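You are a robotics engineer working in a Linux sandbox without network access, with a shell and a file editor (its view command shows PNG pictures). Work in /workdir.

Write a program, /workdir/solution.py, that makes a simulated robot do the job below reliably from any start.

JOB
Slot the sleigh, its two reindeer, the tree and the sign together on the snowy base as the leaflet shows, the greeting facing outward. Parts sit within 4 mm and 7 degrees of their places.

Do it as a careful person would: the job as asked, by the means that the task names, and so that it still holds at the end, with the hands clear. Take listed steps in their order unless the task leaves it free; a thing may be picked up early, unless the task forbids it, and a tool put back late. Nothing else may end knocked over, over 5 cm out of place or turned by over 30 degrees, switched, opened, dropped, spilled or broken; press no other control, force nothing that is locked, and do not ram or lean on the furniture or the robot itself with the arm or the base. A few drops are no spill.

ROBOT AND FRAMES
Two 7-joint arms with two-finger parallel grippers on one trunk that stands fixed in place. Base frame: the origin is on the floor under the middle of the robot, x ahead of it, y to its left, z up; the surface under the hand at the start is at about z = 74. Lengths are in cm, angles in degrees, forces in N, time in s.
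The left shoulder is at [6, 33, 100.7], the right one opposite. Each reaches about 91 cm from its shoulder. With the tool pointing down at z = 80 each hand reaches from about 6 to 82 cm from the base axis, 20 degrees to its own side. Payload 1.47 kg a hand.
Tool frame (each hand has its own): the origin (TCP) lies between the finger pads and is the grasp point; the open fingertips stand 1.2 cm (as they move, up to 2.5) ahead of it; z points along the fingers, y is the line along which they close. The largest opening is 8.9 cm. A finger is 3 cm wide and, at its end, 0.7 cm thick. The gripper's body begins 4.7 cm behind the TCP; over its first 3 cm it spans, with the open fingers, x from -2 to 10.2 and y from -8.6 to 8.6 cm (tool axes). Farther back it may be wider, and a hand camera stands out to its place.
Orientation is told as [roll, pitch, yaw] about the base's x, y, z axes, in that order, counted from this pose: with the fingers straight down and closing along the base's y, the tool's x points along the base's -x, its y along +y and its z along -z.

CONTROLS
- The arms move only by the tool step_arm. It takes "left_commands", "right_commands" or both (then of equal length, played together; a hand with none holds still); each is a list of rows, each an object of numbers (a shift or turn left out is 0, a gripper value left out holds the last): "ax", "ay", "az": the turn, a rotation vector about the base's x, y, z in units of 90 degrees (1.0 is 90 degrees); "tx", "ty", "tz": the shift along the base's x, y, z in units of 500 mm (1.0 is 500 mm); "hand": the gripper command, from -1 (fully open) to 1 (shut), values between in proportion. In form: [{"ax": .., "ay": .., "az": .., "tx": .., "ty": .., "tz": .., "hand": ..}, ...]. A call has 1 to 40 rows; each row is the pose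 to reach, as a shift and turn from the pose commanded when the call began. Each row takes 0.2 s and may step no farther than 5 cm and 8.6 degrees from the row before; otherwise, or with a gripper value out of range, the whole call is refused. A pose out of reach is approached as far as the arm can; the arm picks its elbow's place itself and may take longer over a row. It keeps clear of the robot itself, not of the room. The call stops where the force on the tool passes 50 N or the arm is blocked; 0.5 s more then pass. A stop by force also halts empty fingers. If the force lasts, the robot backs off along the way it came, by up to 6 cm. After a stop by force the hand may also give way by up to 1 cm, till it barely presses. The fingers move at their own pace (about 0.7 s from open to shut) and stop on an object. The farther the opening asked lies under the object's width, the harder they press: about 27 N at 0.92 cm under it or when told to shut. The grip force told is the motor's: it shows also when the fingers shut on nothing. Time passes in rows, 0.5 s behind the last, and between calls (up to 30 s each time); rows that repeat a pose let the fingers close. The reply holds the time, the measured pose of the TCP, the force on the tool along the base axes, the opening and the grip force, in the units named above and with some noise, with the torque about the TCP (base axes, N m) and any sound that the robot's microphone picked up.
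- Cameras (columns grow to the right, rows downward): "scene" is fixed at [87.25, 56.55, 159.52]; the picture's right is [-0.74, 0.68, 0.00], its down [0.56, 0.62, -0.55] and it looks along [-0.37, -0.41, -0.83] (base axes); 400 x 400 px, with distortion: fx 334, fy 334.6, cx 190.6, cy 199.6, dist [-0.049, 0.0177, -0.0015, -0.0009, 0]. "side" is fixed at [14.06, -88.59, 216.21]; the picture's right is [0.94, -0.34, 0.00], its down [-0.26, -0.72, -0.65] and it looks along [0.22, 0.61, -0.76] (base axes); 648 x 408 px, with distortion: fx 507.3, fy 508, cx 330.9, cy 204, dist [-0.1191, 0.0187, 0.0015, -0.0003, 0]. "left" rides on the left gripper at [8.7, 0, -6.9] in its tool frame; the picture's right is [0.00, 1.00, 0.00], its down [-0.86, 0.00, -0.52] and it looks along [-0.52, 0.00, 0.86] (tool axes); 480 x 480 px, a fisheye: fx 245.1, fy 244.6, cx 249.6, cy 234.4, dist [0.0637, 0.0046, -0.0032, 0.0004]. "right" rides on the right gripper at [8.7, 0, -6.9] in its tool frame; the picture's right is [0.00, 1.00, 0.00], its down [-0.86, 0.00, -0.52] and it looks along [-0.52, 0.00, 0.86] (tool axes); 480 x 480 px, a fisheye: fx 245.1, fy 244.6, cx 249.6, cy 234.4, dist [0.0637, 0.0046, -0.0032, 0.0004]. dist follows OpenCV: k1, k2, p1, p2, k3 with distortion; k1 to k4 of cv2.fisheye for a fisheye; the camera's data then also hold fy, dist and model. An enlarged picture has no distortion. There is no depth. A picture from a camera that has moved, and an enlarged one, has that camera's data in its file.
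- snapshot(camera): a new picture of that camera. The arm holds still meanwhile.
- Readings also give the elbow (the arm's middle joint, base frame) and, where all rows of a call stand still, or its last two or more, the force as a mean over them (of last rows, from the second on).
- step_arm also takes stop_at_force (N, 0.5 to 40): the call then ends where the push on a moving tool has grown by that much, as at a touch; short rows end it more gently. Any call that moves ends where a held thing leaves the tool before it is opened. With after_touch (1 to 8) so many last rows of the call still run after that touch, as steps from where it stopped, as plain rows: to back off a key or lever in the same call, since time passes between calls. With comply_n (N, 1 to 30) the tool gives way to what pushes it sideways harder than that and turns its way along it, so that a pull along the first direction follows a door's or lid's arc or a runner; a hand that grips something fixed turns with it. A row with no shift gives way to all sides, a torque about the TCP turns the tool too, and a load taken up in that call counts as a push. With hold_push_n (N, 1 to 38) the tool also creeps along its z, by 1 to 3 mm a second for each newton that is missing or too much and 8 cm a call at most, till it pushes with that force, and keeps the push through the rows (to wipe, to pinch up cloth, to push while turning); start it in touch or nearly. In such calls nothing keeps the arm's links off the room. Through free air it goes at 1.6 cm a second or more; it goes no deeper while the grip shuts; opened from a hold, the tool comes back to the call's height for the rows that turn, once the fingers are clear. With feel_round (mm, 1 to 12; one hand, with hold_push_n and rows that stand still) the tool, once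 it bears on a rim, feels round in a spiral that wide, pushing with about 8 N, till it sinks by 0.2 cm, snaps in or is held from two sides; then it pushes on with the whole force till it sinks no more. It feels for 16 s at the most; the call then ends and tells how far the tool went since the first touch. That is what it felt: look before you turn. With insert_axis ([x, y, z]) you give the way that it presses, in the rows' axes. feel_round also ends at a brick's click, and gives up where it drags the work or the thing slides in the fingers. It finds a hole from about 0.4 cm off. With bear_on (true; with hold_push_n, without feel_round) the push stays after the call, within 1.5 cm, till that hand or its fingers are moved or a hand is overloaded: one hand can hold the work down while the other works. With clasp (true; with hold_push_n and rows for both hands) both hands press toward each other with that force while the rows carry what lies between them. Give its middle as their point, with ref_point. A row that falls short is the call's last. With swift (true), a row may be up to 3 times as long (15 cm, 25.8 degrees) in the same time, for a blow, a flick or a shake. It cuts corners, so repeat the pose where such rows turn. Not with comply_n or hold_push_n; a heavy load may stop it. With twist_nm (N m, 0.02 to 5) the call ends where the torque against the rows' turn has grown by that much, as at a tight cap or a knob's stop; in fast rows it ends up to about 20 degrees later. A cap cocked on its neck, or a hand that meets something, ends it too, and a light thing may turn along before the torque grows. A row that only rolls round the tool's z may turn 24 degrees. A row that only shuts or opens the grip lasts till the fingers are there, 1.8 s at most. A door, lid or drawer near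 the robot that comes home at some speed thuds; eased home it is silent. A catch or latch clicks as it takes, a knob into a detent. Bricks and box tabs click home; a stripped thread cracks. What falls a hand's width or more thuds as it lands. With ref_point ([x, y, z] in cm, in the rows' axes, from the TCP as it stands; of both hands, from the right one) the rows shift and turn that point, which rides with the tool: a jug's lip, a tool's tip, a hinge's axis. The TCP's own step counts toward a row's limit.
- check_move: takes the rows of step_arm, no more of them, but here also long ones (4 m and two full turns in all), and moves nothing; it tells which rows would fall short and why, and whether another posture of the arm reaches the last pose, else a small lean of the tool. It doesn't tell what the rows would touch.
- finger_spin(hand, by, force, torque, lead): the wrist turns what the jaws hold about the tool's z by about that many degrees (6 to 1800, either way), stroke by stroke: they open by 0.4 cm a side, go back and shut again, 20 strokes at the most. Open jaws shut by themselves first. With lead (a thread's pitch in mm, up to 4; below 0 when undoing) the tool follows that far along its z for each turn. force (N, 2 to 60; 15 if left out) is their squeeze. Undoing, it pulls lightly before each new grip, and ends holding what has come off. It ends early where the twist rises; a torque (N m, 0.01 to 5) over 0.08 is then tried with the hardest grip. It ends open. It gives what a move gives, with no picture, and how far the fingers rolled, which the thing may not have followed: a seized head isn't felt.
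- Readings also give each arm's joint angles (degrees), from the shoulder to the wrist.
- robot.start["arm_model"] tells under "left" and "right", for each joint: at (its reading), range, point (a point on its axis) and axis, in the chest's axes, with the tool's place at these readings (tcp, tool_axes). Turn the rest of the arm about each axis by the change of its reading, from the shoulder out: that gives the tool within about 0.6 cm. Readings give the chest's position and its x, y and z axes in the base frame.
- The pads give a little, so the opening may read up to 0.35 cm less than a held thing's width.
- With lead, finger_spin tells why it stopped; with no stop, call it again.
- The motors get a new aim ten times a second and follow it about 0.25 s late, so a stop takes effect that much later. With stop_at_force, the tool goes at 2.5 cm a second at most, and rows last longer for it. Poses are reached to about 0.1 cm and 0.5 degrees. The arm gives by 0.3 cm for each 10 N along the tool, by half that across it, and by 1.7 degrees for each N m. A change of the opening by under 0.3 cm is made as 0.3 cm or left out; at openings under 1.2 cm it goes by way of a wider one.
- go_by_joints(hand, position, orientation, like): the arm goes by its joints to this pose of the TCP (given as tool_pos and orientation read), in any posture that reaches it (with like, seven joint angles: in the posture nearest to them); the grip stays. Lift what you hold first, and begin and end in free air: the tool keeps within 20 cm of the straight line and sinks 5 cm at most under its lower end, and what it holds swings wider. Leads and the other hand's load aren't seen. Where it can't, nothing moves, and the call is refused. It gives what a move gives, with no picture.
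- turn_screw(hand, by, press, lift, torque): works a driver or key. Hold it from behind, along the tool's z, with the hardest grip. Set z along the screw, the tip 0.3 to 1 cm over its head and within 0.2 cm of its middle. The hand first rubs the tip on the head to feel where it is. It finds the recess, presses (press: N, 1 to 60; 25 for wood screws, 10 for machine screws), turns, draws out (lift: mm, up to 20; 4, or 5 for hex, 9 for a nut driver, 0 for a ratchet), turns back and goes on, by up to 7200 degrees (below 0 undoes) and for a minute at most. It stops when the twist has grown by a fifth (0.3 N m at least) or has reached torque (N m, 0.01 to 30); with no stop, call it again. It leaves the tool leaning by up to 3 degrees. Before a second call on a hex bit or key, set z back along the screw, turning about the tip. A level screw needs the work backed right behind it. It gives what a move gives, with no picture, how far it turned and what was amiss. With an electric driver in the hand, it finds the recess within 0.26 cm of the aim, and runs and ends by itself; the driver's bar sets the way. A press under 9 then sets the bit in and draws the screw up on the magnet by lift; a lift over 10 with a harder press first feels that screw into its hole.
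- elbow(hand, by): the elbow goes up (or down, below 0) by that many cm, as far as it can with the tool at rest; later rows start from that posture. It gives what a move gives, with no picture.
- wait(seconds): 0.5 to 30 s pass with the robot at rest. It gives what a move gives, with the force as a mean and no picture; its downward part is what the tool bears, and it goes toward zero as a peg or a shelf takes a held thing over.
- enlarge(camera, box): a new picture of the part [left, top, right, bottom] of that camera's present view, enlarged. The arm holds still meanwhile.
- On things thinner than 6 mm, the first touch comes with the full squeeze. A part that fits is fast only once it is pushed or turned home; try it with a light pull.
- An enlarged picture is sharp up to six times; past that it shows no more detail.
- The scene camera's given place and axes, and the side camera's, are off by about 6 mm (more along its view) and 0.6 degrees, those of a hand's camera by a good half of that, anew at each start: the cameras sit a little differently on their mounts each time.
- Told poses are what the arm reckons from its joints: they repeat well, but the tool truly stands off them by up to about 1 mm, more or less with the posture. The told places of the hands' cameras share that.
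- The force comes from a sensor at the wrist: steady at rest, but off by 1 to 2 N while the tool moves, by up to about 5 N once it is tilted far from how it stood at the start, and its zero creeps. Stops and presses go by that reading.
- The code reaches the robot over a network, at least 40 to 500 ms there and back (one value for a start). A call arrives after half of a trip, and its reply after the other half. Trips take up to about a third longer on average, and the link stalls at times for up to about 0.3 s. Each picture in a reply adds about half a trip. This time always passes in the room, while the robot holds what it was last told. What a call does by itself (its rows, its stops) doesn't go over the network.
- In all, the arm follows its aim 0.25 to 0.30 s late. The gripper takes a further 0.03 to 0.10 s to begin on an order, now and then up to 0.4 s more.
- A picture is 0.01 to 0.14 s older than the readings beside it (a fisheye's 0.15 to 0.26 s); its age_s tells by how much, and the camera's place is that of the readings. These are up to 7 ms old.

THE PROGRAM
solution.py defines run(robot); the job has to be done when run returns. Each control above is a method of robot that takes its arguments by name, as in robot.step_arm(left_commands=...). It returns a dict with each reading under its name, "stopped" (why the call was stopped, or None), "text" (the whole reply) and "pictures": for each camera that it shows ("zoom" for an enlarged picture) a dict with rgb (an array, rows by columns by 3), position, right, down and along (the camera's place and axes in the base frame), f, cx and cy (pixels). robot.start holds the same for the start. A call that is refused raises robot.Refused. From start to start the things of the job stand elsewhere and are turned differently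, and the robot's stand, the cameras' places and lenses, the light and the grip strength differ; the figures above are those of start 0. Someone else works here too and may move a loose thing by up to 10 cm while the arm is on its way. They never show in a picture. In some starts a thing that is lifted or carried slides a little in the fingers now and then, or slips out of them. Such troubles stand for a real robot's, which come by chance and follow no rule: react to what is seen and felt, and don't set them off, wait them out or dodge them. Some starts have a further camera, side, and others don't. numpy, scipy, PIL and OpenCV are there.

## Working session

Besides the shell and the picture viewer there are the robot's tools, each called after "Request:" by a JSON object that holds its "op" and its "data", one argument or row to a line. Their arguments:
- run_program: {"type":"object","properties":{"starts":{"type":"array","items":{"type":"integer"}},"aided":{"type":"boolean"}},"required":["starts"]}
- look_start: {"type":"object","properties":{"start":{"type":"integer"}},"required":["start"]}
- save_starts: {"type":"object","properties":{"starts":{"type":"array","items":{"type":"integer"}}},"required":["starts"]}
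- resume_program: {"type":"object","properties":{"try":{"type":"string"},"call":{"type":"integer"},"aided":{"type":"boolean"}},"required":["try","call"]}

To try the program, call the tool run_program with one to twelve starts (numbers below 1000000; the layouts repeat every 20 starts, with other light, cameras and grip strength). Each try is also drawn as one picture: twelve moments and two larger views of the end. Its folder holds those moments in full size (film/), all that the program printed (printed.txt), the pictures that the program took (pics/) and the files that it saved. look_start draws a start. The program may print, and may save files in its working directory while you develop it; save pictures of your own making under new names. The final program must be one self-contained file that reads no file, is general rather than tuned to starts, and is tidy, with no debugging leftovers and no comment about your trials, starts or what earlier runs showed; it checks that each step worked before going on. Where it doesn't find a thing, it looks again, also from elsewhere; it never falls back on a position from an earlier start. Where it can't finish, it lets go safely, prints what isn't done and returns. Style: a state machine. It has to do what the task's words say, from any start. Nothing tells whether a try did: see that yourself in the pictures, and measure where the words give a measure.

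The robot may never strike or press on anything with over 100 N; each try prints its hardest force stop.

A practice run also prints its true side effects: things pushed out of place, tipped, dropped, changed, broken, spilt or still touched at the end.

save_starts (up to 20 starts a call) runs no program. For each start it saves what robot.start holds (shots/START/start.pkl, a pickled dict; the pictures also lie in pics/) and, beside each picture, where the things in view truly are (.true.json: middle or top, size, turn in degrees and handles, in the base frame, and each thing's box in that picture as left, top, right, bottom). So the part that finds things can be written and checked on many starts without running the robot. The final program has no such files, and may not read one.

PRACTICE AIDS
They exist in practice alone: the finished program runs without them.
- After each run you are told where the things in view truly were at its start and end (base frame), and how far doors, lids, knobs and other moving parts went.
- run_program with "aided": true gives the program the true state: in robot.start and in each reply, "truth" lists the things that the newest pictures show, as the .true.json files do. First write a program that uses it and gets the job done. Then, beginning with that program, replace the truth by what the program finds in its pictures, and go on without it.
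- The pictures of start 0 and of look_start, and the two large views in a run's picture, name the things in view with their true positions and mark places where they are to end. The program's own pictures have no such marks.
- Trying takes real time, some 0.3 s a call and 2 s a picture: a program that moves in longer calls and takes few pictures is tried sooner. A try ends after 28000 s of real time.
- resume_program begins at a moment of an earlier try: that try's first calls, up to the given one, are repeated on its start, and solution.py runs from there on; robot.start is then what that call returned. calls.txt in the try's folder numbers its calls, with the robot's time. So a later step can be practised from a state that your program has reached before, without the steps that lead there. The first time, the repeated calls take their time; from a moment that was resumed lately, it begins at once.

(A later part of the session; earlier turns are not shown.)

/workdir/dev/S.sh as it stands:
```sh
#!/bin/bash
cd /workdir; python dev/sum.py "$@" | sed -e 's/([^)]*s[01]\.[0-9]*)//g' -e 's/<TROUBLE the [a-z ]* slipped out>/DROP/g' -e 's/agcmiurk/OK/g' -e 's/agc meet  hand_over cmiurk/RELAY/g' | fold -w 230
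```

Request:
{"op": "run_program", "data": {
  "starts": [400,401,402,403,404,405,406,407,408,409,410,412]
}}

```text
start 400: the program ran to its end; ended at 1020 s after 466 calls; force stops 0; side effects: none; picture: runs/035_start400/film.png
truly, at the start (base frame, cm): snowy base middle [53.9, 12.2, 74.8], turned -1.0 degrees; sleigh wall middle [62.7, 43.4, 80.5], turned -96.0 degrees; seat bearer middle [45.7, 50.3, 76.5], turned -96.0 degrees; sleigh wall middle [67.1, 43.0, 80.5], turned -96.0 degrees; seat bearer middle [44.7, 40.4, 76.5], turned -96.0 degrees; sleigh backrest middle [54.4, 49.5, 78.1], turned -96.0 degrees; sleigh dashboard middle [53.4, 39.5, 77.3], turned -96.0 degrees; sleigh seat middle [41.2, -14.6, 76.3], turned -104.0 degrees; short tree half middle [58.8, 49.0, 79.6], turned -96.0 degrees; tall tree half middle [57.8, 39.1, 80.3], turned -96.0 degrees; tree star middle [48.9, 38.2, 77.2], turned -96.0 degrees; greeting sign middle [50.0, 48.9, 76.8], turned -96.0 degrees; reindeer body middle [57.5, -15.0, 77.9], turned -104.0 degrees; reindeer leg piece middle [49.7, -9.6, 78.2], turned -104.0 degrees; reindeer leg piece middle [48.0, -16.4, 78.2], turned -104.0 degrees; antler piece middle [53.0, -14.5, 77.6], turned -104.0 degrees
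truly, at the end (base frame, cm): snowy base middle [43.0, 6.5, 74.8], turned 0.0 degrees; sleigh wall middle [41.0, 9.0, 79.9], turned 0.0 degrees; seat bearer middle [38.6, 6.5, 78.9], turned -90.0 degrees; sleigh wall middle [41.0, 4.0, 79.9], turned 0.0 degrees; seat bearer middle [42.6, 6.5, 78.9], turned -90.0 degrees; sleigh backrest middle [35.6, 6.5, 82.1], turned -90.0 degrees; sleigh dashboard middle [45.4, 6.5, 80.6], turned -90.0 degrees; sleigh seat middle [40.6, 6.5, 79.8], turned 0.0 degrees; short tree half middle [27.8, 7.8, 79.0], turned -180.0 degrees; tall tree half middle [27.8, 7.8, 80.6], turned -90.0 degrees; tree star middle [27.8, 7.8, 85.3], turned -180.0 degrees; greeting sign middle [40.9, 0.8, 76.2], turned 0.0 degrees; reindeer body middle [56.3, 3.6, 81.1], turned 0.0 degrees; reindeer leg piece middle [53.7, 3.6, 77.6], turned -90.0 degrees; reindeer leg piece middle [56.9, 3.6, 77.6], turned -90.0 degrees; antler piece middle [58.7, 3.6, 84.3], turned -90.0 degrees
All parts are in place.

start 401: the program ran to its end; ended at 1218 s after 462 calls; force stops 0; side effects: none; picture: runs/035_start401/film.png
truly, at the start (base frame, cm): snowy base middle [51.8, -11.7, 74.8], turned 22.0 degrees; sleigh wall middle [56.8, 23.1, 80.5], turned -73.0 degrees; seat bearer middle [38.5, 22.8, 76.5], turned -73.0 degrees; sleigh wall middle [61.0, 24.4, 80.5], turned -73.0 degrees; seat bearer middle [41.4, 13.2, 76.5], turned -73.0 degrees; sleigh backrest middle [46.9, 25.4, 78.1], turned -73.0 degrees; sleigh dashboard middle [49.8, 15.8, 77.3], turned -73.0 degrees; sleigh seat middle [55.5, -40.9, 76.3], turned -89.0 degrees; short tree half middle [51.1, 26.7, 79.6], turned -73.0 degrees; tall tree half middle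 [54.1, 17.2, 80.3], turned -73.0 degrees; tree star middle [46.2, 12.8, 77.2], turned -73.0 degrees; greeting sign middle [43.0, 23.1, 76.8], turned -73.0 degrees; reindeer body middle [71.4, -37.0, 77.9], turned -89.0 degrees; reindeer leg piece middle [62.5, -33.8, 78.2], turned -89.0 degrees; reindeer leg piece middle [62.6, -40.8, 78.2], turned -89.0 degrees; antler piece middle [67.0, -37.7, 77.6], turned -89.0 degrees
truly, at the end (base frame, cm): snowy base middle [51.7, -11.7, 74.8], turned 22.0 degrees; sleigh wall middle [48.9, -10.1, 79.9], turned 22.0 degrees; seat bearer middle [47.7, -13.3, 78.9], turned -68.0 degrees; sleigh wall middle [50.8, -14.7, 79.9], turned 22.0 degrees; seat bearer middle [51.4, -11.8, 78.9], turned -68.0 degrees; sleigh backrest middle [44.9, -14.4, 82.1], turned -68.0 degrees; sleigh dashboard middle [54.0, -10.8, 80.6], turned -68.0 degrees; sleigh seat middle [49.5, -12.6, 79.8], turned 22.0 degrees; short tree half middle [37.1, -16.0, 79.0], turned -158.0 degrees; tall tree half middle [37.1, -16.0, 80.6], turned -69.0 degrees; tree star middle [37.1, -16.0, 85.3], turned -159.0 degrees; greeting sign middle [51.8, -17.8, 76.2], turned 22.0 degrees; reindeer body middle [65.2, -9.5, 81.1], turned 22.0 degrees; reindeer leg piece middle [62.8, -10.5, 77.6], turned -68.0 degrees; reindeer leg piece middle [65.8, -9.3, 77.6], turned -68.0 degrees; antler piece middle [67.4, -8.6, 84.3], turned -68.0 degrees
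All parts are in place.

start 402: the program ran to its end; ended at 1067 s after 510 calls; force stops 0; side effects: none; picture: runs/035_start402/film.png
truly, at the start (base frame, cm): snowy base middle [60.6, 12.4, 74.8], turned 11.0 degrees; sleigh wall middle [71.5, 48.9, 80.5], turned -89.0 degrees; seat bearer middle [53.8, 53.9, 76.5], turned -89.0 degrees; sleigh wall middle [75.9, 49.0, 80.5], turned -89.0 degrees; seat bearer middle [53.9, 43.9, 76.5], turned -89.0 degrees; sleigh backrest middle [62.6, 54.0, 78.1], turned -89.0 degrees; sleigh dashboard middle [62.7, 44.0, 77.3], turned -89.0 degrees; sleigh seat middle [51.8, -15.6, 76.3], turned -100.0 degrees; short tree half middle [67.0, 54.0, 79.6], turned -89.0 degrees; tall tree half middle [67.1, 44.0, 80.3], turned -89.0 degrees; tree star middle [58.4, 42.1, 77.2], turned -89.0 degrees; greeting sign middle [58.2, 52.9, 76.8], turned -89.0 degrees; reindeer body middle [68.1, -14.8, 77.9], turned -100.0 degrees; reindeer leg piece middle [60.0, -9.9, 78.2], turned -100.0 degrees; reindeer leg piece middle [58.8, -16.8, 78.2], turned -100.0 degrees; antler piece middle [63.6, -14.6, 77.6], turned -100.0 degrees
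truly, at the end (base frame, cm): snowy base middle [47.3, 5.8, 74.8], turned -8.0 degrees; sleigh wall middle [45.7, 8.5, 79.9], turned -8.0 degrees; seat bearer middle [43.0, 6.4, 78.9], turned -98.0 degrees; sleigh wall middle [45.0, 3.6, 79.9], turned -8.0 degrees; seat bearer middle [47.0, 5.8, 78.9], turned -99.0 degrees; sleigh backrest middle [40.1, 6.9, 82.1], turned -98.0 degrees; sleigh dashboard middle [49.8, 5.4, 80.6], turned -98.0 degrees; sleigh seat middle [45.0, 6.2, 79.8], turned -8.0 degrees; short tree half middle [32.5, 9.4, 79.0], turned 171.0 degrees; tall tree half middle [32.5, 9.4, 80.6], turned 81.0 degrees; tree star middle [32.5, 9.4, 85.3], turned 171.0 degrees; greeting sign middle [44.4, 0.5, 76.2], turned -8.0 degrees; reindeer body middle [60.0, 0.9, 81.1], turned -8.0 degrees; reindeer leg piece middle [57.5, 1.3, 77.6], turned -98.0 degrees; reindeer leg piece middle [60.7, 0.8, 77.6], turned -98.0 degrees; antler piece middle [62.4, 0.6, 84.3], turned -98.0 degrees
Trouble: the tall tree slipped out
All parts are in place.

start 403: the program ran to its end; ended at 833 s after 442 calls; force stops 0; side effects: none; picture: runs/035_start403/film.png
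truly, at the start (base frame, cm): snowy base middle [61.8, 0.8, 74.8], turned -44.0 degrees; sleigh wall middle [65.7, 32.5, 80.5], turned -91.0 degrees; seat bearer middle [48.2, 38.1, 76.5], turned -91.0 degrees; sleigh wall middle [70.1, 32.4, 80.5], turned -91.0 degrees; seat bearer middle [48.0, 28.1, 76.5], turned -91.0 degrees; sleigh backrest middle [57.0, 37.9, 78.1], turned -91.0 degrees; sleigh dashboard middle [56.8, 27.9, 77.3], turned -91.0 degrees; sleigh seat middle [48.6, -33.5, 76.3], turned -87.0 degrees; short tree half middle [61.4, 37.8, 79.6], turned -91.0 degrees; tall tree half middle [61.2, 27.8, 80.3], turned -91.0 degrees; tree star middle [52.4, 26.2, 77.2], turned -91.0 degrees; greeting sign middle [52.6, 37.0, 76.8], turned -91.0 degrees; reindeer body middle [64.3, -29.0, 77.9], turned -87.0 degrees; reindeer leg piece middle [55.3, -26.1, 78.2], turned -87.0 degrees; reindeer leg piece middle [55.7, -33.1, 78.2], turned -87.0 degrees; antler piece middle [59.9, -29.9, 77.6], turned -87.0 degrees
truly, at the end (base frame, cm): snowy base middle [55.4, 0.1, 74.8], turned -46.0 degrees; sleigh wall middle [55.8, 3.3, 79.9], turned -46.0 degrees; seat bearer middle [52.4, 3.3, 78.9], turned -136.0 degrees; sleigh wall middle [52.2, -0.2, 79.9], turned -46.0 degrees; seat bearer middle [55.1, 0.4, 78.9], turned -136.0 degrees; sleigh backrest middle [50.3, 5.4, 82.1], turned -136.0 degrees; sleigh dashboard middle [57.1, -1.6, 80.6], turned -136.0 degrees; sleigh seat middle [53.8, 1.8, 79.8], turned -46.0 degrees; short tree half middle [45.8, 12.0, 79.0], turned -46.0 degrees; tall tree half middle [45.8, 12.0, 80.6], turned -136.0 degrees; tree star middle [45.8, 12.0, 85.3], turned -46.0 degrees; greeting sign middle [49.7, -2.2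, 76.2], turned -46.0 degrees; reindeer body middle [62.5, -11.5, 81.1], turned -46.0 degrees; reindeer leg piece middle [60.7, -9.7, 77.6], turned -136.0 degrees; reindeer leg piece middle [62.9, -12.0, 77.6], turned -136.0 degrees; antler piece middle [64.1, -13.2, 84.3], turned -136.0 degrees
All parts are in place.

start 404: the program ran to its end; ended at 913 s after 444 calls; force stops 0; side effects: none; picture: runs/035_start404/film.png
truly, at the start (base frame, cm): snowy base middle [55.9, -4.7, 74.8], turned 149.0 degrees; sleigh wall middle [54.9, 23.8, 80.5], turned -88.0 degrees; seat bearer middle [37.2, 28.5, 76.5], turned -88.0 degrees; sleigh wall middle [59.3, 23.9, 80.5], turned -88.0 degrees; seat bearer middle [37.5, 18.5, 76.5], turned -88.0 degrees; sleigh backrest middle [46.0, 28.7, 78.1], turned -88.0 degrees; sleigh dashboard middle [46.3, 18.7, 77.3], turned -88.0 degrees; sleigh seat middle [47.4, -33.4, 76.3], turned -89.0 degrees; short tree half middle [50.4, 28.8, 79.6], turned -88.0 degrees; tall tree half middle [50.7, 18.8, 80.3], turned -88.0 degrees; tree star middle [41.9, 16.8, 77.2], turned -88.0 degrees; greeting sign middle [41.6, 27.6, 76.8], turned -88.0 degrees; reindeer body middle [63.3, -29.5, 77.9], turned -89.0 degrees; reindeer leg piece middle [54.4, -26.3, 78.2], turned -89.0 degrees; reindeer leg piece middle [54.5, -33.3, 78.2], turned -89.0 degrees; antler piece middle [58.9, -30.2, 77.6], turned -89.0 degrees
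truly, at the end (base frame, cm): snowy base middle [42.4, -3.6, 74.8], turned 154.0 degrees; sleigh wall middle [43.1, -6.8, 79.9], turned 154.0 degrees; seat bearer middle [46.3, -5.6, 78.9], turned -116.0 degrees; sleigh wall middle [45.3, -2.3, 79.9], turned 154.0 degrees; seat bearer middle [42.7, -3.8, 78.9], turned -116.0 degrees; sleigh backrest middle [49.0, -6.9, 82.1], turned -116.0 degrees; sleigh dashboard middle [40.2, -2.6, 80.6], turned -116.0 degrees; sleigh seat middle [44.5, -4.7, 79.8], turned -26.0 degrees; short tree half middle [55.4, -11.6, 79.0], turned 154.0 degrees; tall tree half middle [55.4, -11.6, 80.6], turned -116.0 degrees; tree star middle [55.4, -11.6, 85.3], turned -26.0 degrees; greeting sign middle [46.8, 0.5, 76.2], turned 154.0 degrees; reindeer body middle [31.8, 4.9, 81.1], turned 154.0 degrees; reindeer leg piece middle [34.1, 3.8, 77.6], turned -116.0 degrees; reindeer leg piece middle [31.2, 5.2, 77.6], turned -116.0 degrees; antler piece middle [29.6, 6.0, 84.3], turned -116.0 degrees
All parts are in place.

start 405: the program ran to its end; ended at 920 s after 427 calls; force stops 0; side effects: none; picture: runs/035_start405/film.png
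truly, at the start (base frame, cm): snowy base middle [52.0, -4.3, 74.8], turned 72.0 degrees; sleigh wall middle [69.8, 28.9, 80.5], turned -101.0 degrees; seat bearer middle [53.5, 37.3, 76.5], turned -101.0 degrees; sleigh wall middle [74.1, 28.0, 80.5], turned -101.0 degrees; seat bearer middle [51.6, 27.5, 76.5], turned -101.0 degrees; sleigh backrest middle [62.1, 35.6, 78.1], turned -101.0 degrees; sleigh dashboard middle [60.2, 25.8, 77.3], turned -101.0 degrees; sleigh seat middle [52.2, -40.0, 76.3], turned -81.0 degrees; short tree half middle [66.4, 34.8, 79.6], turned -101.0 degrees; tall tree half middle [64.6, 25.0, 80.3], turned -101.0 degrees; tree star middle [55.6, 24.9, 77.2], turned -101.0 degrees; greeting sign middle [57.6, 35.5, 76.8], turned -101.0 degrees; reindeer body middle [67.4, -34.0, 77.9], turned -81.0 degrees; reindeer leg piece middle [58.2, -32.0, 78.2], turned -81.0 degrees; reindeer leg piece middle [59.3, -38.9, 78.2], turned -81.0 degrees; antler piece middle [63.2, -35.3, 77.6], turned -81.0 degrees
truly, at the end (base frame, cm): snowy base middle [52.0, -4.3, 74.8], turned 72.0 degrees; sleigh wall middle [49.0, -5.4, 79.9], turned 72.0 degrees; seat bearer middle [50.6, -8.5, 78.9], turned 162.0 degrees; sleigh wall middle [53.7, -7.0, 79.9], turned 72.0 degrees; seat bearer middle [51.9, -4.7, 78.9], turned 162.0 degrees; sleigh backrest middle [49.7, -11.3, 82.1], turned 162.0 degrees; sleigh dashboard middle [52.7, -2.0, 80.6], turned 162.0 degrees; sleigh seat middle [51.2, -6.6, 79.8], turned -108.0 degrees; short tree half middle [45.9, -18.3, 79.0], turned -108.0 degrees; tall tree half middle [45.9, -18.3, 80.6], turned 162.0 degrees; tree star middle [45.9, -18.3, 85.3], turned -108.0 degrees; greeting sign middle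 [56.7, -8.1, 76.2], turned 72.0 degrees; reindeer body middle [59.0, 7.5, 81.1], turned 72.0 degrees; reindeer leg piece middle [58.1, 5.0, 77.6], turned -18.0 degrees; reindeer leg piece middle [59.1, 8.1, 77.6], turned -18.0 degrees; antler piece middle [59.7, 9.9, 84.3], turned -18.0 degrees
All parts are in place.

start 406: the program ran to its end; ended at 1082 s after 514 calls; force stops 0; side effects: none; picture: runs/035_start406/film.png
truly, at the start (base frame, cm): snowy base middle [65.3, 6.0, 74.8], turned -162.0 degrees; sleigh wall middle [75.8, 44.6, 80.5], turned -78.0 degrees; seat bearer middle [57.5, 46.1, 76.5], turned -78.0 degrees; sleigh wall middle [80.1, 45.5, 80.5], turned -78.0 degrees; seat bearer middle [59.5, 36.3, 76.5], turned -78.0 degrees; sleigh backrest middle [66.1, 47.9, 78.1], turned -78.0 degrees; sleigh dashboard middle [68.2, 38.1, 77.3], turned -78.0 degrees; sleigh seat middle [57.9, -25.8, 76.3], turned -71.0 degrees; short tree half middle [70.4, 48.8, 79.6], turned -78.0 degrees; tall tree half middle [72.5, 39.0, 80.3], turned -78.0 degrees; tree star middle [64.2, 35.4, 77.2], turned -78.0 degrees; greeting sign middle [62.0, 46.0, 76.8], turned -78.0 degrees; reindeer body middle [71.8, -17.2, 77.9], turned -71.0 degrees; reindeer leg piece middle [62.3, -16.8, 78.2], turned -71.0 degrees; reindeer leg piece middle [64.6, -23.5, 78.2], turned -71.0 degrees; antler piece middle [67.8, -19.2, 77.6], turned -71.0 degrees
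truly, at the end (base frame, cm): snowy base middle [55.1, 9.2, 74.8], turned -163.0 degrees; sleigh wall middle [57.7, 7.4, 79.9], turned -163.0 degrees; seat bearer middle [59.3, 10.5, 78.9], turned -73.0 degrees; sleigh wall middle [56.3, 12.2, 79.9], turned -163.0 degrees; seat bearer middle [55.5, 9.3, 78.9], turned -73.0 degrees; sleigh backrest middle [62.1, 11.4, 82.1], turned -73.0 degrees; sleigh dashboard middle [52.8, 8.5, 80.6], turned -73.0 degrees; sleigh seat middle [57.3, 9.9, 79.8], turned 17.0 degrees; short tree half middle [70.0, 12.4, 79.0], turned -163.0 degrees; tall tree half middle [70.0, 12.3, 80.6], turned -73.0 degrees; tree star middle [70.0, 12.3, 85.3], turned -163.0 degrees; greeting sign middle [55.5, 15.3, 76.2], turned -163.0 degrees; reindeer body middle [41.5, 8.2, 81.0], turned -163.0 degrees; reindeer leg piece middle [44.0, 8.9, 77.6], turned -73.0 degrees; reindeer leg piece middle [40.9, 8.0, 77.6], turned -73.0 degrees; antler piece middle [39.3, 7.5, 84.3], turned -73.0 degrees
Trouble: the leg slipped out
All parts are in place.

start 407: the program ran to its end; ended at 955 s after 442 calls; force stops 0; side effects: none; picture: runs/035_start407/film.png
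truly, at the start (base frame, cm): snowy base middle [51.3, 0.7, 74.8], turned 17.0 degrees; sleigh wall middle [65.8, 30.0, 80.5], turned -99.0 degrees; seat bearer middle [49.2, 37.8, 76.5], turned -99.0 degrees; sleigh wall middle [70.2, 29.3, 80.5], turned -99.0 degrees; seat bearer middle [47.7, 27.9, 76.5], turned -99.0 degrees; sleigh backrest middle [57.9, 36.5, 78.1], turned -99.0 degrees; sleigh dashboard middle [56.4, 26.6, 77.3], turned -99.0 degrees; sleigh seat middle [51.6, -33.5, 76.3], turned -82.0 degrees; short tree half middle [62.3, 35.8, 79.6], turned -99.0 degrees; tall tree half middle [60.7, 25.9, 80.3], turned -99.0 degrees; tree star middle [51.7, 25.5, 77.2], turned -99.0 degrees; greeting sign middle [53.4, 36.1, 76.8], turned -99.0 degrees; reindeer body middle [66.8, -27.7, 77.9], turned -82.0 degrees; reindeer leg piece middle [57.6, -25.6, 78.2], turned -82.0 degrees; reindeer leg piece middle [58.6, -32.5, 78.2], turned -82.0 degrees; antler piece middle [62.6, -28.9, 77.6], turned -82.0 degrees
truly, at the end (base frame, cm): snowy base middle [47.6, -1.8, 74.8], turned 18.0 degrees; sleigh wall middle [44.9, 0.0, 79.9], turned 18.0 degrees; seat bearer middle [43.4, -3.2, 78.9], turned -72.0 degrees; sleigh wall middle [46.4, -4.8, 79.9], turned 18.0 degrees; seat bearer middle [47.2, -1.9, 78.9], turned -72.0 degrees; sleigh backrest middle [40.5, -4.1, 82.1], turned -72.0 degrees; sleigh dashboard middle [49.8, -1.0, 80.6], turned -72.0 degrees; sleigh seat middle [45.2, -2.5, 79.8], turned 18.0 degrees; short tree half middle [32.7, -5.2, 79.0], turned -162.0 degrees; tall tree half middle [32.7, -5.2, 80.6], turned -72.0 degrees; tree star middle [32.7, -5.2, 85.3], turned -162.0 degrees; greeting sign middle [47.3, -7.9, 76.2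], turned 18.0 degrees; reindeer body middle [61.1, -0.5, 81.1], turned 18.0 degrees; reindeer leg piece middle [58.7, -1.3, 77.6], turned -72.0 degrees; reindeer leg piece middle [61.7, -0.3, 77.6], turned -72.0 degrees; antler piece middle [63.4, 0.3, 84.3], turned -71.0 degrees
All parts are in place.

start 408: the program ran to its end; ended at 1223 s after 545 calls; force stops 0; side effects: none; picture: runs/035_start408/film.png
truly, at the start (base frame, cm): snowy base middle [52.2, -3.1, 74.8], turned 163.0 degrees; sleigh wall middle [71.8, 30.9, 80.5], turned -93.0 degrees; seat bearer middle [54.5, 36.8, 76.5], turned -93.0 degrees; sleigh wall middle [76.2, 30.7, 80.5], turned -93.0 degrees; seat bearer middle [54.1, 26.8, 76.5], turned -93.0 degrees; sleigh backrest middle [63.3, 36.4, 78.1], turned -93.0 degrees; sleigh dashboard middle [62.8, 26.4, 77.3], turned -93.0 degrees; sleigh seat middle [42.3, -35.8, 76.3], turned -85.0 degrees; short tree half middle [67.7, 36.2, 79.6], turned -93.0 degrees; tall tree half middle [67.2, 26.2, 80.3], turned -93.0 degrees; tree star middle [58.4, 24.8, 77.2], turned -93.0 degrees; greeting sign middle [58.8, 35.6, 76.8], turned -93.0 degrees; reindeer body middle [57.8, -30.7, 77.9], turned -85.0 degrees; reindeer leg piece middle [48.7, -28.2, 78.2], turned -85.0 degrees; reindeer leg piece middle [49.4, -35.1, 78.2], turned -85.0 degrees; antler piece middle [53.5, -31.7, 77.6], turned -85.0 degrees
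truly, at the end (base frame, cm): snowy base middle [47.0, -0.4, 74.8], turned 162.0 degrees; sleigh wall middle [48.1, -3.4, 79.9], turned 162.0 degrees; seat bearer middle [51.1, -1.8, 78.9], turned -108.0 degrees; sleigh wall middle [49.6, 1.3, 79.9], turned 162.0 degrees; seat bearer middle [47.3, -0.6, 78.9], turned -108.0 degrees; sleigh backrest middle [54.0, -2.7, 82.1], turned -108.0 degrees; sleigh dashboard middle [44.7, 0.3, 80.6], turned -108.0 degrees; sleigh seat middle [49.2, -1.1, 79.8], turned -18.0 degrees; short tree half middle [61.0, -6.4, 79.0], turned 162.0 degrees; tall tree half middle [61.0, -6.4, 80.6], turned -108.0 degrees; tree star middle [61.0, -6.4, 85.3], turned 162.0 degrees; greeting sign middle [50.8, 4.3, 76.2], turned 162.0 degrees; reindeer body middle [35.2, 6.5, 81.1], turned 162.0 degrees; reindeer leg piece middle [37.7, 5.7, 77.6], turned -108.0 degrees; reindeer leg piece middle [34.6, 6.7, 77.6], turned -108.0 degrees; antler piece middle [32.9, 7.2, 84.3], turned -107.0 degrees
Trouble: the wall slipped out
Trouble: the bearer slipped out
Trouble: the leg slipped out
All parts are in place.

start 409: the program ran to its end; ended at 1062 s after 507 calls; force stops 0; side effects: none; picture: runs/035_start409/film.png
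truly, at the start (base frame, cm): snowy base middle [59.3, 12.9, 74.8], turned 19.0 degrees; sleigh wall middle [65.2, 48.4, 80.5], turned -58.0 degrees; seat bearer middle [47.5, 43.5, 76.5], turned -58.0 degrees; sleigh wall middle [69.0, 50.7, 80.5], turned -58.0 degrees; seat bearer middle [52.8, 35.0, 76.5], turned -58.0 degrees; sleigh backrest middle [55.0, 48.2, 78.1], turned -58.0 degrees; sleigh dashboard middle [60.3, 39.7, 77.3], turned -58.0 degrees; sleigh seat middle [59.7, -19.5, 76.3], turned -93.0 degrees; short tree half middle [58.8, 50.5, 79.6], turned -58.0 degrees; tall tree half middle [64.0, 42.0, 80.3], turned -58.0 degrees; tree star middle [57.5, 35.8, 77.2], turned -58.0 degrees; greeting sign middle [51.8, 45.0, 76.8], turned -58.0 degrees; reindeer body middle [75.8, -16.7, 77.9], turned -93.0 degrees; reindeer leg piece middle [67.2, -12.9, 78.2], turned -93.0 degrees; reindeer leg piece middle [66.8, -19.9, 78.2], turned -93.0 degrees; antler piece middle [71.4, -17.1, 77.6], turned -93.0 degrees
truly, at the end (base frame, cm): snowy base middle [47.5, 1.1, 74.8], turned 1.0 degrees; sleigh wall middle [45.4, 3.6, 79.9], turned 1.0 degrees; seat bearer middle [43.1, 1.1, 78.9], turned -89.0 degrees; sleigh wall middle [45.5, -1.4, 79.9], turned 1.0 degrees; seat bearer middle [47.1, 1.1, 78.9], turned -89.0 degrees; sleigh backrest middle [40.1, 1.0, 82.1], turned -89.0 degrees; sleigh dashboard middle [49.9, 1.2, 80.6], turned -89.0 degrees; sleigh seat middle [45.1, 1.1, 79.8], turned 1.0 degrees; short tree half middle [32.2, 2.3, 79.0], turned -179.0 degrees; tall tree half middle [32.2, 2.3, 80.6], turned -89.0 degrees; tree star middle [32.3, 2.3, 85.3], turned -179.0 degrees; greeting sign middle [45.4, -4.6, 76.2], turned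 1.0 degrees; reindeer body middle [60.8, -1.7, 81.1], turned 1.0 degrees; reindeer leg piece middle [58.2, -1.7, 77.6], turned -89.0 degrees; reindeer leg piece middle [61.4, -1.7, 77.6], turned -89.0 degrees; antler piece middle [63.2, -1.7, 84.3], turned -89.0 degrees
All parts are in place.

start 410: the program ran to its end; ended at 890 s after 419 calls; force stops 0; side effects: none; picture: runs/035_start410/film.png
truly, at the start (base frame, cm): snowy base middle [52.1, 11.0, 74.8], turned -147.0 degrees; sleigh wall middle [66.9, 41.6, 80.5], turned -111.0 degrees; seat bearer middle [52.4, 52.9, 76.5], turned -111.0 degrees; sleigh wall middle [71.0, 40.0, 80.5], turned -111.0 degrees; seat bearer middle [48.8, 43.6, 76.5], turned -111.0 degrees; sleigh backrest middle [60.6, 49.7, 78.1], turned -111.0 degrees; sleigh dashboard middle [57.0, 40.4, 77.3], turned -111.0 degrees; sleigh seat middle [53.2, -25.6, 76.3], turned -86.0 degrees; short tree half middle [64.7, 48.1, 79.6], turned -111.0 degrees; tall tree half middle [61.1, 38.7, 80.3], turned -111.0 degrees; tree star middle [52.2, 40.3, 77.2], turned -111.0 degrees; greeting sign middle [56.2, 50.3, 76.8], turned -111.0 degrees; reindeer body middle [68.8, -20.9, 77.9], turned -86.0 degrees; reindeer leg piece middle [59.8, -18.1, 78.2], turned -86.0 degrees; reindeer leg piece middle [60.3, -25.1, 78.2], turned -86.0 degrees; antler piece middle [64.5, -21.8, 77.6], turned -86.0 degrees
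truly, at the end (base frame, cm): snowy base middle [52.1, 11.0, 74.8], turned -147.0 degrees; sleigh wall middle [55.1, 10.0, 79.9], turned -147.0 degrees; seat bearer middle [55.8, 13.4, 78.9], turned 123.0 degrees; sleigh wall middle [52.4, 14.2, 79.9], turned -147.0 degrees; seat bearer middle [52.4, 11.2, 78.9], turned 123.0 degrees; sleigh backrest middle [58.3, 15.0, 82.1], turned 123.0 degrees; sleigh dashboard middle [50.1, 9.7, 80.6], turned -57.0 degrees; sleigh seat middle [54.1, 12.3, 79.8], turned 32.0 degrees; short tree half middle [65.6, 18.1, 79.0], turned -147.0 degrees; tall tree half middle [65.6, 18.1, 80.6], turned -57.0 degrees; tree star middle [65.6, 18.1, 85.3], turned -147.0 degrees; greeting sign middle [50.8, 17.0, 76.2], turned -147.0 degrees; reindeer body middle [39.4, 6.3, 81.1], turned -147.0 degrees; reindeer leg piece middle [41.5, 7.7, 77.6], turned -57.0 degrees; reindeer leg piece middle [38.8, 6.0, 77.6], turned -57.0 degrees; antler piece middle [37.4, 5.0, 84.3], turned -57.0 degrees
All parts are in place.

start 412: the program ran to its end; ended at 1515 s after 553 calls; force stops 0; side effects: none; picture: runs/035_start412/film.png
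truly, at the start (base frame, cm): snowy base middle [61.0, 14.2, 74.8], turned 96.0 degrees; sleigh wall middle [66.0, 48.5, 80.5], turned -80.0 degrees; seat bearer middle [47.8, 50.5, 76.5], turned -80.0 degrees; sleigh wall middle [70.3, 49.3, 80.5], turned -80.0 degrees; seat bearer middle [49.5, 40.6, 76.5], turned -80.0 degrees; sleigh backrest middle [56.4, 52.1, 78.1], turned -80.0 degrees; sleigh dashboard middle [58.2, 42.2, 77.3], turned -80.0 degrees; sleigh seat middle [56.3, -18.5, 76.3], turned -93.0 degrees; short tree half middle [60.8, 52.8, 79.6], turned -80.0 degrees; tall tree half middle [62.5, 43.0, 80.3], turned -80.0 degrees; tree star middle [54.2, 39.7, 77.2], turned -80.0 degrees; greeting sign middle [52.3, 50.3, 76.8], turned -80.0 degrees; reindeer body middle [72.4, -15.6, 77.9], turned -93.0 degrees; reindeer leg piece middle [63.7, -11.9, 78.2], turned -93.0 degrees; reindeer leg piece middle [63.4, -18.9, 78.2], turned -93.0 degrees; antler piece middle [67.9, -16.1, 77.6], turned -93.0 degrees
truly, at the end (base frame, cm): snowy base middle [41.5, 11.3, 74.8], turned 109.0 degrees; sleigh wall middle [39.8, 8.5, 79.9], turned 109.0 degrees; seat bearer middle [43.0, 7.1, 78.9], turned -161.0 degrees; sleigh wall middle [44.6, 10.2, 79.9], turned 109.0 degrees; seat bearer middle [41.7, 10.8, 78.9], turned -161.0 degrees; sleigh backrest middle [44.0, 4.2, 82.1], turned -161.0 degrees; sleigh dashboard middle [40.7, 13.5, 80.6], turned -161.0 degrees; sleigh seat middle [42.3, 9.0, 79.8], turned -71.0 degrees; short tree half middle [45.2, -3.5, 79.0], turned -71.0 degrees; tall tree half middle [45.2, -3.5, 80.7], turned -161.0 degrees; tree star middle [45.2, -3.5, 85.3], turned -71.0 degrees; greeting sign middle [47.6, 11.0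, 76.2], turned 109.0 degrees; reindeer body middle [40.0, 24.8, 81.1], turned 109.0 degrees; reindeer leg piece middle [40.8, 22.4, 77.6], turned 19.0 degrees; reindeer leg piece middle [39.8, 25.4, 77.6], turned 19.0 degrees; antler piece middle [39.2, 27.1, 84.3], turned 19.0 degrees
All parts are in place.
```

```bash
cd /workdir; grep -c CRASH runs/035_*/log.txt | tr '\n' ' '; dev/S.sh 035 | sed -e 's/\[[a-z ]* [-0-9. ]* s[01]\.[0-9]*\]//g' | cut -c1-700
```

```text
runs/035_start400/log.txt:0 runs/035_start401/log.txt:0 runs/035_start402/log.txt:0 runs/035_start403/log.txt:0 runs/035_start404/log.txt:0 runs/035_start405/log.txt:0 runs/035_start406/log.txt:0 runs/035_start407/log.txt:0 runs/035_start408/log.txt:0 runs/035_start409/log.txt:0 runs/035_start410/log.txt:0 runs/035_start412/log.txt:0 035_start400  | : stretch  survey  calibrate  calibrate . | wall1: draw_base  | wall0:u lift cmiurk. | beare2:OK. | seat4:agcmiuFiuiuFiurk.. | leg7:OK........ | tall 16:agcmiuFiuiuFiurk. | sign18:agc read miurk | : inspect  restor
e  finish  

035_start401  | : stretch  survey  calibrate  calibrate ....... | leg7:OK.... | body12: draw_rack agcmiuFiuFiurk. | antle14:OK. | tall 16:agcmiuFiuFiurk | star17:agcmiuFiuFiuFiuF lift cmiurk | sign18:agc read miurk | : inspect  re
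store  finish  

035_start402  | : stretch  survey  calibrate  calibrate  | wall0:agcmiuFiurk | wall1: draw_rack  draw_base  | wall0:uiuFiurk | wall1:agcmiuFiurk... | backr5:OK | dashb6:agcmiuFiurk. | leg8:OK. | leg10:OK..... | tall 16:agcDROP see
k {[34.51 20.33 74.15] slope 0 on None}{right w 6.33 relay tilt 0}RELAY. | sign18:agc read miurk | : inspect  restore  restore  finish  

035_start403  | : stretch  survey  calibrate  calibrate . | wall1: draw_base  | wall0:urk | wall1:agcmiuFiurk.. | seat4:OK.......... | short15:agcmiuFiuiurk.. | sign18:agc read miuFiurk | : inspect [seat 0.01 -0.06 -0.01 -3.1 -0.3
 0.2 s0.87] restore  finish  

035_start404  | : stretch  survey  calibrate  calibrate . | wall1: draw_base  | wall0:uiuFiurk................. | sign18:agc read miurk | : inspect  restore  finish  

035_start405  | : stretch  survey  calibrate  calibrate .... | seat4:OK.. | leg7:OK........ | tall 16:agcmiuFiurk. | sign18:agc read miurk | : inspect  restore  finish  

035_start406  | : stretch  survey  calibrate  calibrate  | wall0: draw_rack OK | wall1: draw_rack  draw_base  | wall0:uiurk... | seat4:OK | backr5:agcmiuFiurk.. | leg8:agcDROP seek {[ 64.6 -23.59 78.12] slope 89 on right rack}{rig
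ht w 0.30 direct tilt 0}OK. | leg10:OK. | body12: draw_rack OK | antle13:OK | antle14:OK. | tall 16:agcmiuFiurk. | sign18:agc read miurk | : inspect  restore  restore  restore  finish  

035_start407  | : stretch  survey  calibrate  calibrate . | wall1: draw_base  | wall0:uiurk............... | tall 16:agcmiuFiurk. | sign18:agc read miurk | : inspect  restore  finish  

035_start408  | : stretch  survey  calibrate  calibrate . | wall1: draw_base  | wall0:u lift cmiurk | wall1:agcDROP seek {[71.03 31.73 76.87] slope 7 on left rack}{left w 2.08 relay tilt 7}RELAY | beare2:agcDROP seek {[54.61 37.41
 76.43] slope 89 on left rack}{left w 0.30 direct tilt 0}OK... | dashb6:OK | leg7:OK | leg8:agcmDROP seek {[36.68 5.74 78.24] slope 66 on base}{right w 3.06 relay tilt 46}RELAY | leg9:OK | leg10:agcmiuFiurk | body11:OK...... | sig
n18:agc read miurk | : inspect  restore  finish  

035_start409  | : stretch  survey  calibrate  calibrate . | wall1: draw_base  | wall0:uiurk | wall1: draw_base  | wall0:urk. | beare2:OK..... | leg8:OK. | leg10:OK | body11: draw_rack OK | body12: draw_rack OK. | antle14: draw_rac
k OK. | tall 16:agcmiuFiuiurk. | sign18:agc read miurk | : inspect  restore  restore  finish  

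035_start410  | : stretch  survey  calibrate  calibrate ....... | leg7:OK | leg8:OK. | leg10:OK... | antle14:OK. | tall 16:agcmiuFiurk. | sign18:agc read miurk | : inspect  restore  finish  

035_start412  | : stretch  survey  calibrate  calibrate  | wall0:agccmiurk | wall1: draw_base  | wall0:urk | wall1: draw_base  | wall0:urk. | beare2:OK. | seat4:OK....... | body12: draw_rack OK. | antle14: draw_rack OK. | tall 16:
agcmiuFiurk. | sign18:agc read miurk | : inspect  | body12: seek {[33.65 24.07 80.94] slope 90 on base} | 
antle14: seek {[32.75 26.58 84.12] slope 87 on base}{right w 0.30 direct tilt 2}agiurk | : inspect  restore  restore  finish  
```

View /workdir/runs/035_start408/film.png

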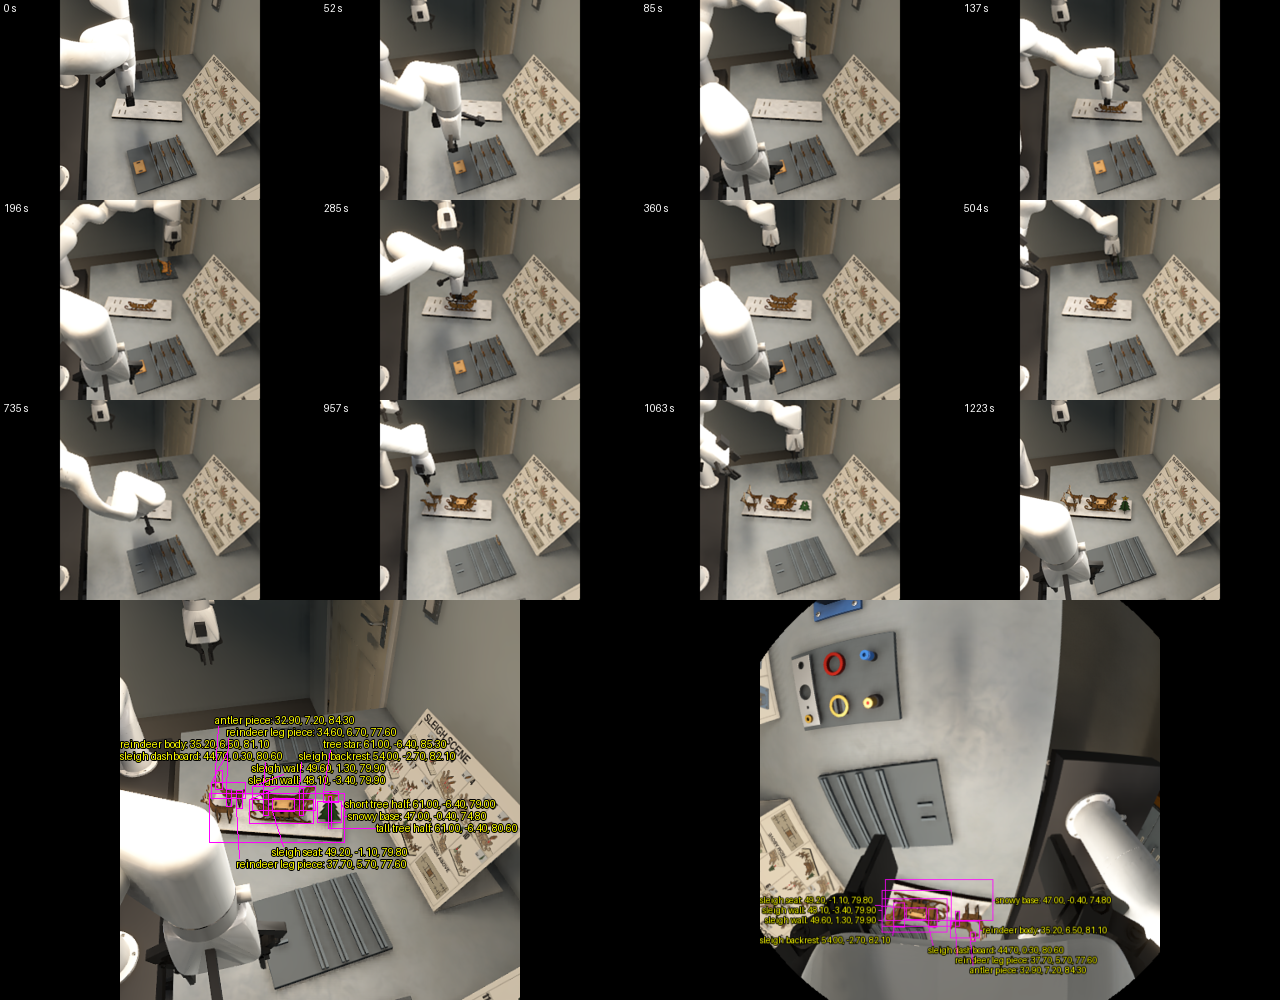

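```bash
cd /workdir; L=$(grep -n "APPROACH ('antlers', 14)" runs/035_start412/log.txt | tail -2 | head -1 | cut -d: -f1); sed -n "$L,\$p" runs/035_start412/log.txt | grep -v "fit locate" | grep -E "body|antlers|INSPECT|found|INSERT|stop_at" | cut -c1-200 | head -70
```

```text
 957.5 APPROACH ('antlers', 14) #371
 969.3    fit approach [141] antlers x [ 0.02 -0.02] sp [0.01 0.01] share 0.96 202 sup [0.96 0.95]
 969.3 GRIP ('antlers', 14) #375
 975.9    right 8 {'stop_at_force': 10} [ 73.19 -13.46  83.41] tilt 0 j [  0  62  35  51 -32  75 120] r108 w 1.27 F [-0.7 -0.4  0.3]  
 979.6    right 14 {'stop_at_force': 5} [ 73.2  -13.43  79.79] tilt 0 j [  0  64  34  53 -32  71 121] r108 w 1.27 F [-0.5 -0.4  0.1]  
 982.9 CARRY ('antlers', 14) #379
1011.4    right 27 {'stop_at_force': 10} [32.76 26.32 92.93] tilt 0 j [ 34  52  57  66 -42  82  66] r46 w 0.29 F [-0.6 -0.5 -0.1]  
1011.4    fit fit_slip [143] antlers x [0.02 0.01 0.22] sp [0.01 0.01 0.26] share 0.94 162 sup [0.92 0.97 0.94]
1011.4 AIM ('antlers', 14) #382
1015.1    fit fit_slip [145] antlers x [-0.03  0.02 -0.03] sp [0.01 0.01 0.22] share 0.86 158 sup [0.85 0.86 0.84]
1015.1    fit aim [144] antlers x [ 0.    0.09 -0.02] sp [0.01 0.24 0.28] share 0.77 57 sup [0.79 0.89 0.84]
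1015.1    fit aim [144, 145] body x [-0.08 -0.52] sp [0.01 0.08] share 0.98 389 sup [0.98 0.97]
1015.1 INSERT ('antlers', 14) #385
1021.4    right 18 {'stop_at_force': 6} [32.84 26.39 86.57] tilt 0 j [ 33  56  56  72 -45  75  68] r46 w 0.29 F [-0.8 -0.5  0.3] err [0.3 0.4 1.6] [ 0.1  0.1 -0.1] 
1021.4 GAUGE ('antlers', 14) #386
1021.4    fit fit_slip [146] antlers x [-0.02  0.11 -0.2 ] sp [0.01 0.01 0.24] share 0.87 142 sup [0.87 0.87 0.87]
1021.4 RELEASE ('antlers', 14) #387
1026.3 CHECK ('antlers', 14) #389
1026.3    fit sits_right [147, 148] antlers x [-0.04  0.08 -0.06 -1.27 -0.21  0.58] sp [0.01 0.01 0.01 0.28 0.2  0.21] share 0.93 488 sup [0.92 0.93 0.95 0.91 0.93 0.89]
1026.3 CHOOSE ('antlers', 14) #391
1051.9    left 16 {'stop_at_force': 5} [60.69 52.87 82.69] tilt 0 j [  -6   31  -16   99   11   51 -106] r-99 w 1.27 F [ 1.1 -0.4  0. ]  
1065.7 INSERT ('short tree', 15) #406
1071.0    left 13 {'stop_at_force': 6} [45.21 -3.52 82.14] tilt 0 j [ 36  23   7 112  -4  45 -25] r-28 w 0.29 F [ 1.  -0.5  0.1] err [ 0.5 -0.1  1. ] [ 0.  -0.  -0.3] 
1099.1    left 12 {'stop_at_force': 5} [62.44 43.   85.77] tilt 0 j [  3  27 -15 100   8  54 -95] r-89 w 1.27 F [ 0.9 -0.7  0.2]  
1111.6 INSERT ('tall tree', 16) #426
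1119.1    left 33 {'stop_at_force': 6} [45.22 -3.58 89.68] tilt 0 j [  34   17   10  108   -4   56 -115] r-117 w 0.29 F [ 0.8 -0.7  1. ] err [ 0.1  1.  36.8] [ 0.  -0.  -0.2] ['stopped in row 23 (left
1129.5 INSERT ('tall tree', 16) #429
1131.2    left 4 {'stop_at_force': 6} [45.06 -3.45 86.07] tilt 0 j [  33   19   10  111   -5   50 -114] r-117 w 0.29 F [ 3.   0.3 -0.1] err [-1.2  0.2  0.7] [ 0.2  0.4 -0. ] 
1157.8    left 11 {'stop_at_force': 5} [54.41 38.15 80.  ] tilt 14 j [  7  20  -8 122 -18  42 -67] r-68 w 1.27 F [ 0.9 -0.7  0.1]  
1169.9 INSERT ('star', 17) #449
1176.8    left 20 {'stop_at_force': 6} [45.75 -4.96 88.2 ] tilt 15 j [ 39  31  10  87 -11  76 -19] r-24 w 0.29 F [ 0.8 -1.   0.2] err [-0.   0.5  0.4] [ 0.2  0.1 -0.1] 
1213.6    left 10 {'stop_at_force': 5} [52.23 50.27 79.48] tilt 0 j [  1  21 -22 123  12  38  71] r80 w 1.27 F [ 0.9 -0.8  0.5]  
1232.2 INSERT ('sign', 18) #473
1237.6    left 13 {'stop_at_force': 6} [47.63 11.1  78.92] tilt 0 j [ 26  17   1 128   0  35 -43] r-43 w 0.29 F [ 0.8 -0.6  0.5] err [-0.1 -0.   0.8] [ 0.1 -0.  -0.1] 
1243.3 INSPECT None #479
1300.5    fit sits_right [184, 185, 186, 187] body x [ 0.04 -0.01  0.   -0.67 -0.07 -0.14] sp [0.01 0.01 0.02 0.24 0.32 0.12] share 0.95 627 sup [0.96 0.94 0.95 0.93 0.93 0.94]
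1300.5    fit sits_right [184, 185, 186, 187] body x [0.21 0.01 0.05 0.18 0.95 0.06] sp [0.02 0.01 0.04 0.36 0.66 0.13] share 0.93 413 sup [0.93 0.93 0.96 0.93 0.91 0.96]
1300.5    fit sits_right [184, 185, 186, 187] antlers x [ 0.02  0.   -0.03 -0.89  0.2  -0.05] sp [0.01 0.01 0.01 0.36 0.27 0.25] share 0.96 454 sup [0.98 0.94 0.94 0.91 0.97 0.93]
1300.5    fit sits_right [184, 185, 186, 187] antlers x [-0.    0.26 -0.07 -2.88  0.28 -0.03] sp [0.01 0.01 0.01 0.39 0.3  0.25] share 0.94 481 sup [0.96 0.89 0.92 0.9  0.95 0.87]
1300.5 SEEK ('body', 12) #495
1319.8    found [33.65 24.07 80.94] slope 90 up [0. 0. 1.] on base
1319.8 CHOOSE ('body', 12) #503
1319.8 SEEK ('antlers', 14) #503
1358.8    found [32.75 26.58 84.12] slope 87 up [-0.01  0.03  1.  ] on base
1358.8 CHOOSE ('antlers', 14) #512
1358.8 APPROACH ('antlers', 14) #512
1404.6 GRIP ('antlers', 14) #515
1410.2    right 14 {'stop_at_force': 5} [32.72 26.67 86.3 ] tilt 2 j [ 46  49  34  70 -27  71  60] r46 w 1.23 F [-0.9 -0.6  0.5]  
1414.1 INSERT ('antlers', 14) #519
1415.9    right 4 {'stop_at_force': 6} [32.83 26.32 86.43] tilt 0 j [ 43  47  35  74 -26  68  60] r46 w 0.29 F [-0.9 -0.3  0.4] err [-0.4 -0.1  0.5] [ 0.   0.1 -0.3] 
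1415.9 GAUGE ('antlers', 14) #520
1415.9    fit fit_slip [196] antlers x [0.   0.03 0.02] sp [0.01 0.01 0.25] share 0.90 138 sup [0.87 0.93 0.9 ]
1415.9 RELEASE ('antlers', 14) #521
1420.5 CHECK ('antlers', 14) #523
1420.5    fit sits_right [197, 198] antlers x [-0.02 -0.01 -0.01 -0.32  0.01 -0.4 ] sp [0.01 0.01 0.01 0.29 0.2  0.2 ] share 0.92 491 sup [0.92 0.92 0.91 0.89 0.92 0.9 ]
1420.5 CHOOSE ('antlers', 14) #525
1420.5 INSPECT None #525
1476.7    fit sits_right [200, 201, 202, 203] body x [ 0.05 -0.01  0.02 -0.39 -0.35  0.  ] sp [0.01 0.01 0.02 0.25 0.33 0.13] share 0.95 538 sup [0.96 0.94 0.94 0.95 0.93 0.95]
1476.7    fit sits_right [200, 201, 202, 203] body x [ 0.04  0.    0.03 -0.06 -0.73  0.43] sp [0.02 0.01 0.04 0.36 0.7  0.14] share 0.91 425 sup [0.84 0.91 0.95 0.94 0.89 0.96]
1476.7    fit sits_right [200, 201, 202, 203] antlers x [ 0.02  0.02 -0.   -0.91  0.26 -0.09] sp [0.01 0.01 0.01 0.36 0.27 0.25] share 0.95 458 sup [0.96 0.93 0.94 0.91 0.96 0.91]
1476.7    fit sits_right [200, 201, 202, 203] antlers x [-0.02 -0.    0.01 -0.95  0.25 -0.26] sp [0.01 0.01 0.02 0.36 0.32 0.28] share 0.93 424 sup [0.94 0.88 0.93 0.89 0.93 0.87]
1494.6    right 9 {'stop_at_force': 5} [ 59.76 -18.78  78.01] tilt 0 j [ 24  31 -10 108   8  42 -78] r-72 w 2.49 F [-0.9 -0.4  0.4]  
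1499.6    right 10 {'stop_at_force': 20} [ 63.36 -18.75  78.04] tilt 0 j [ 24  37 -11  98   9  46 -80] r-73 w 1.52 F [-0.9 -0.7  0. ]  
```

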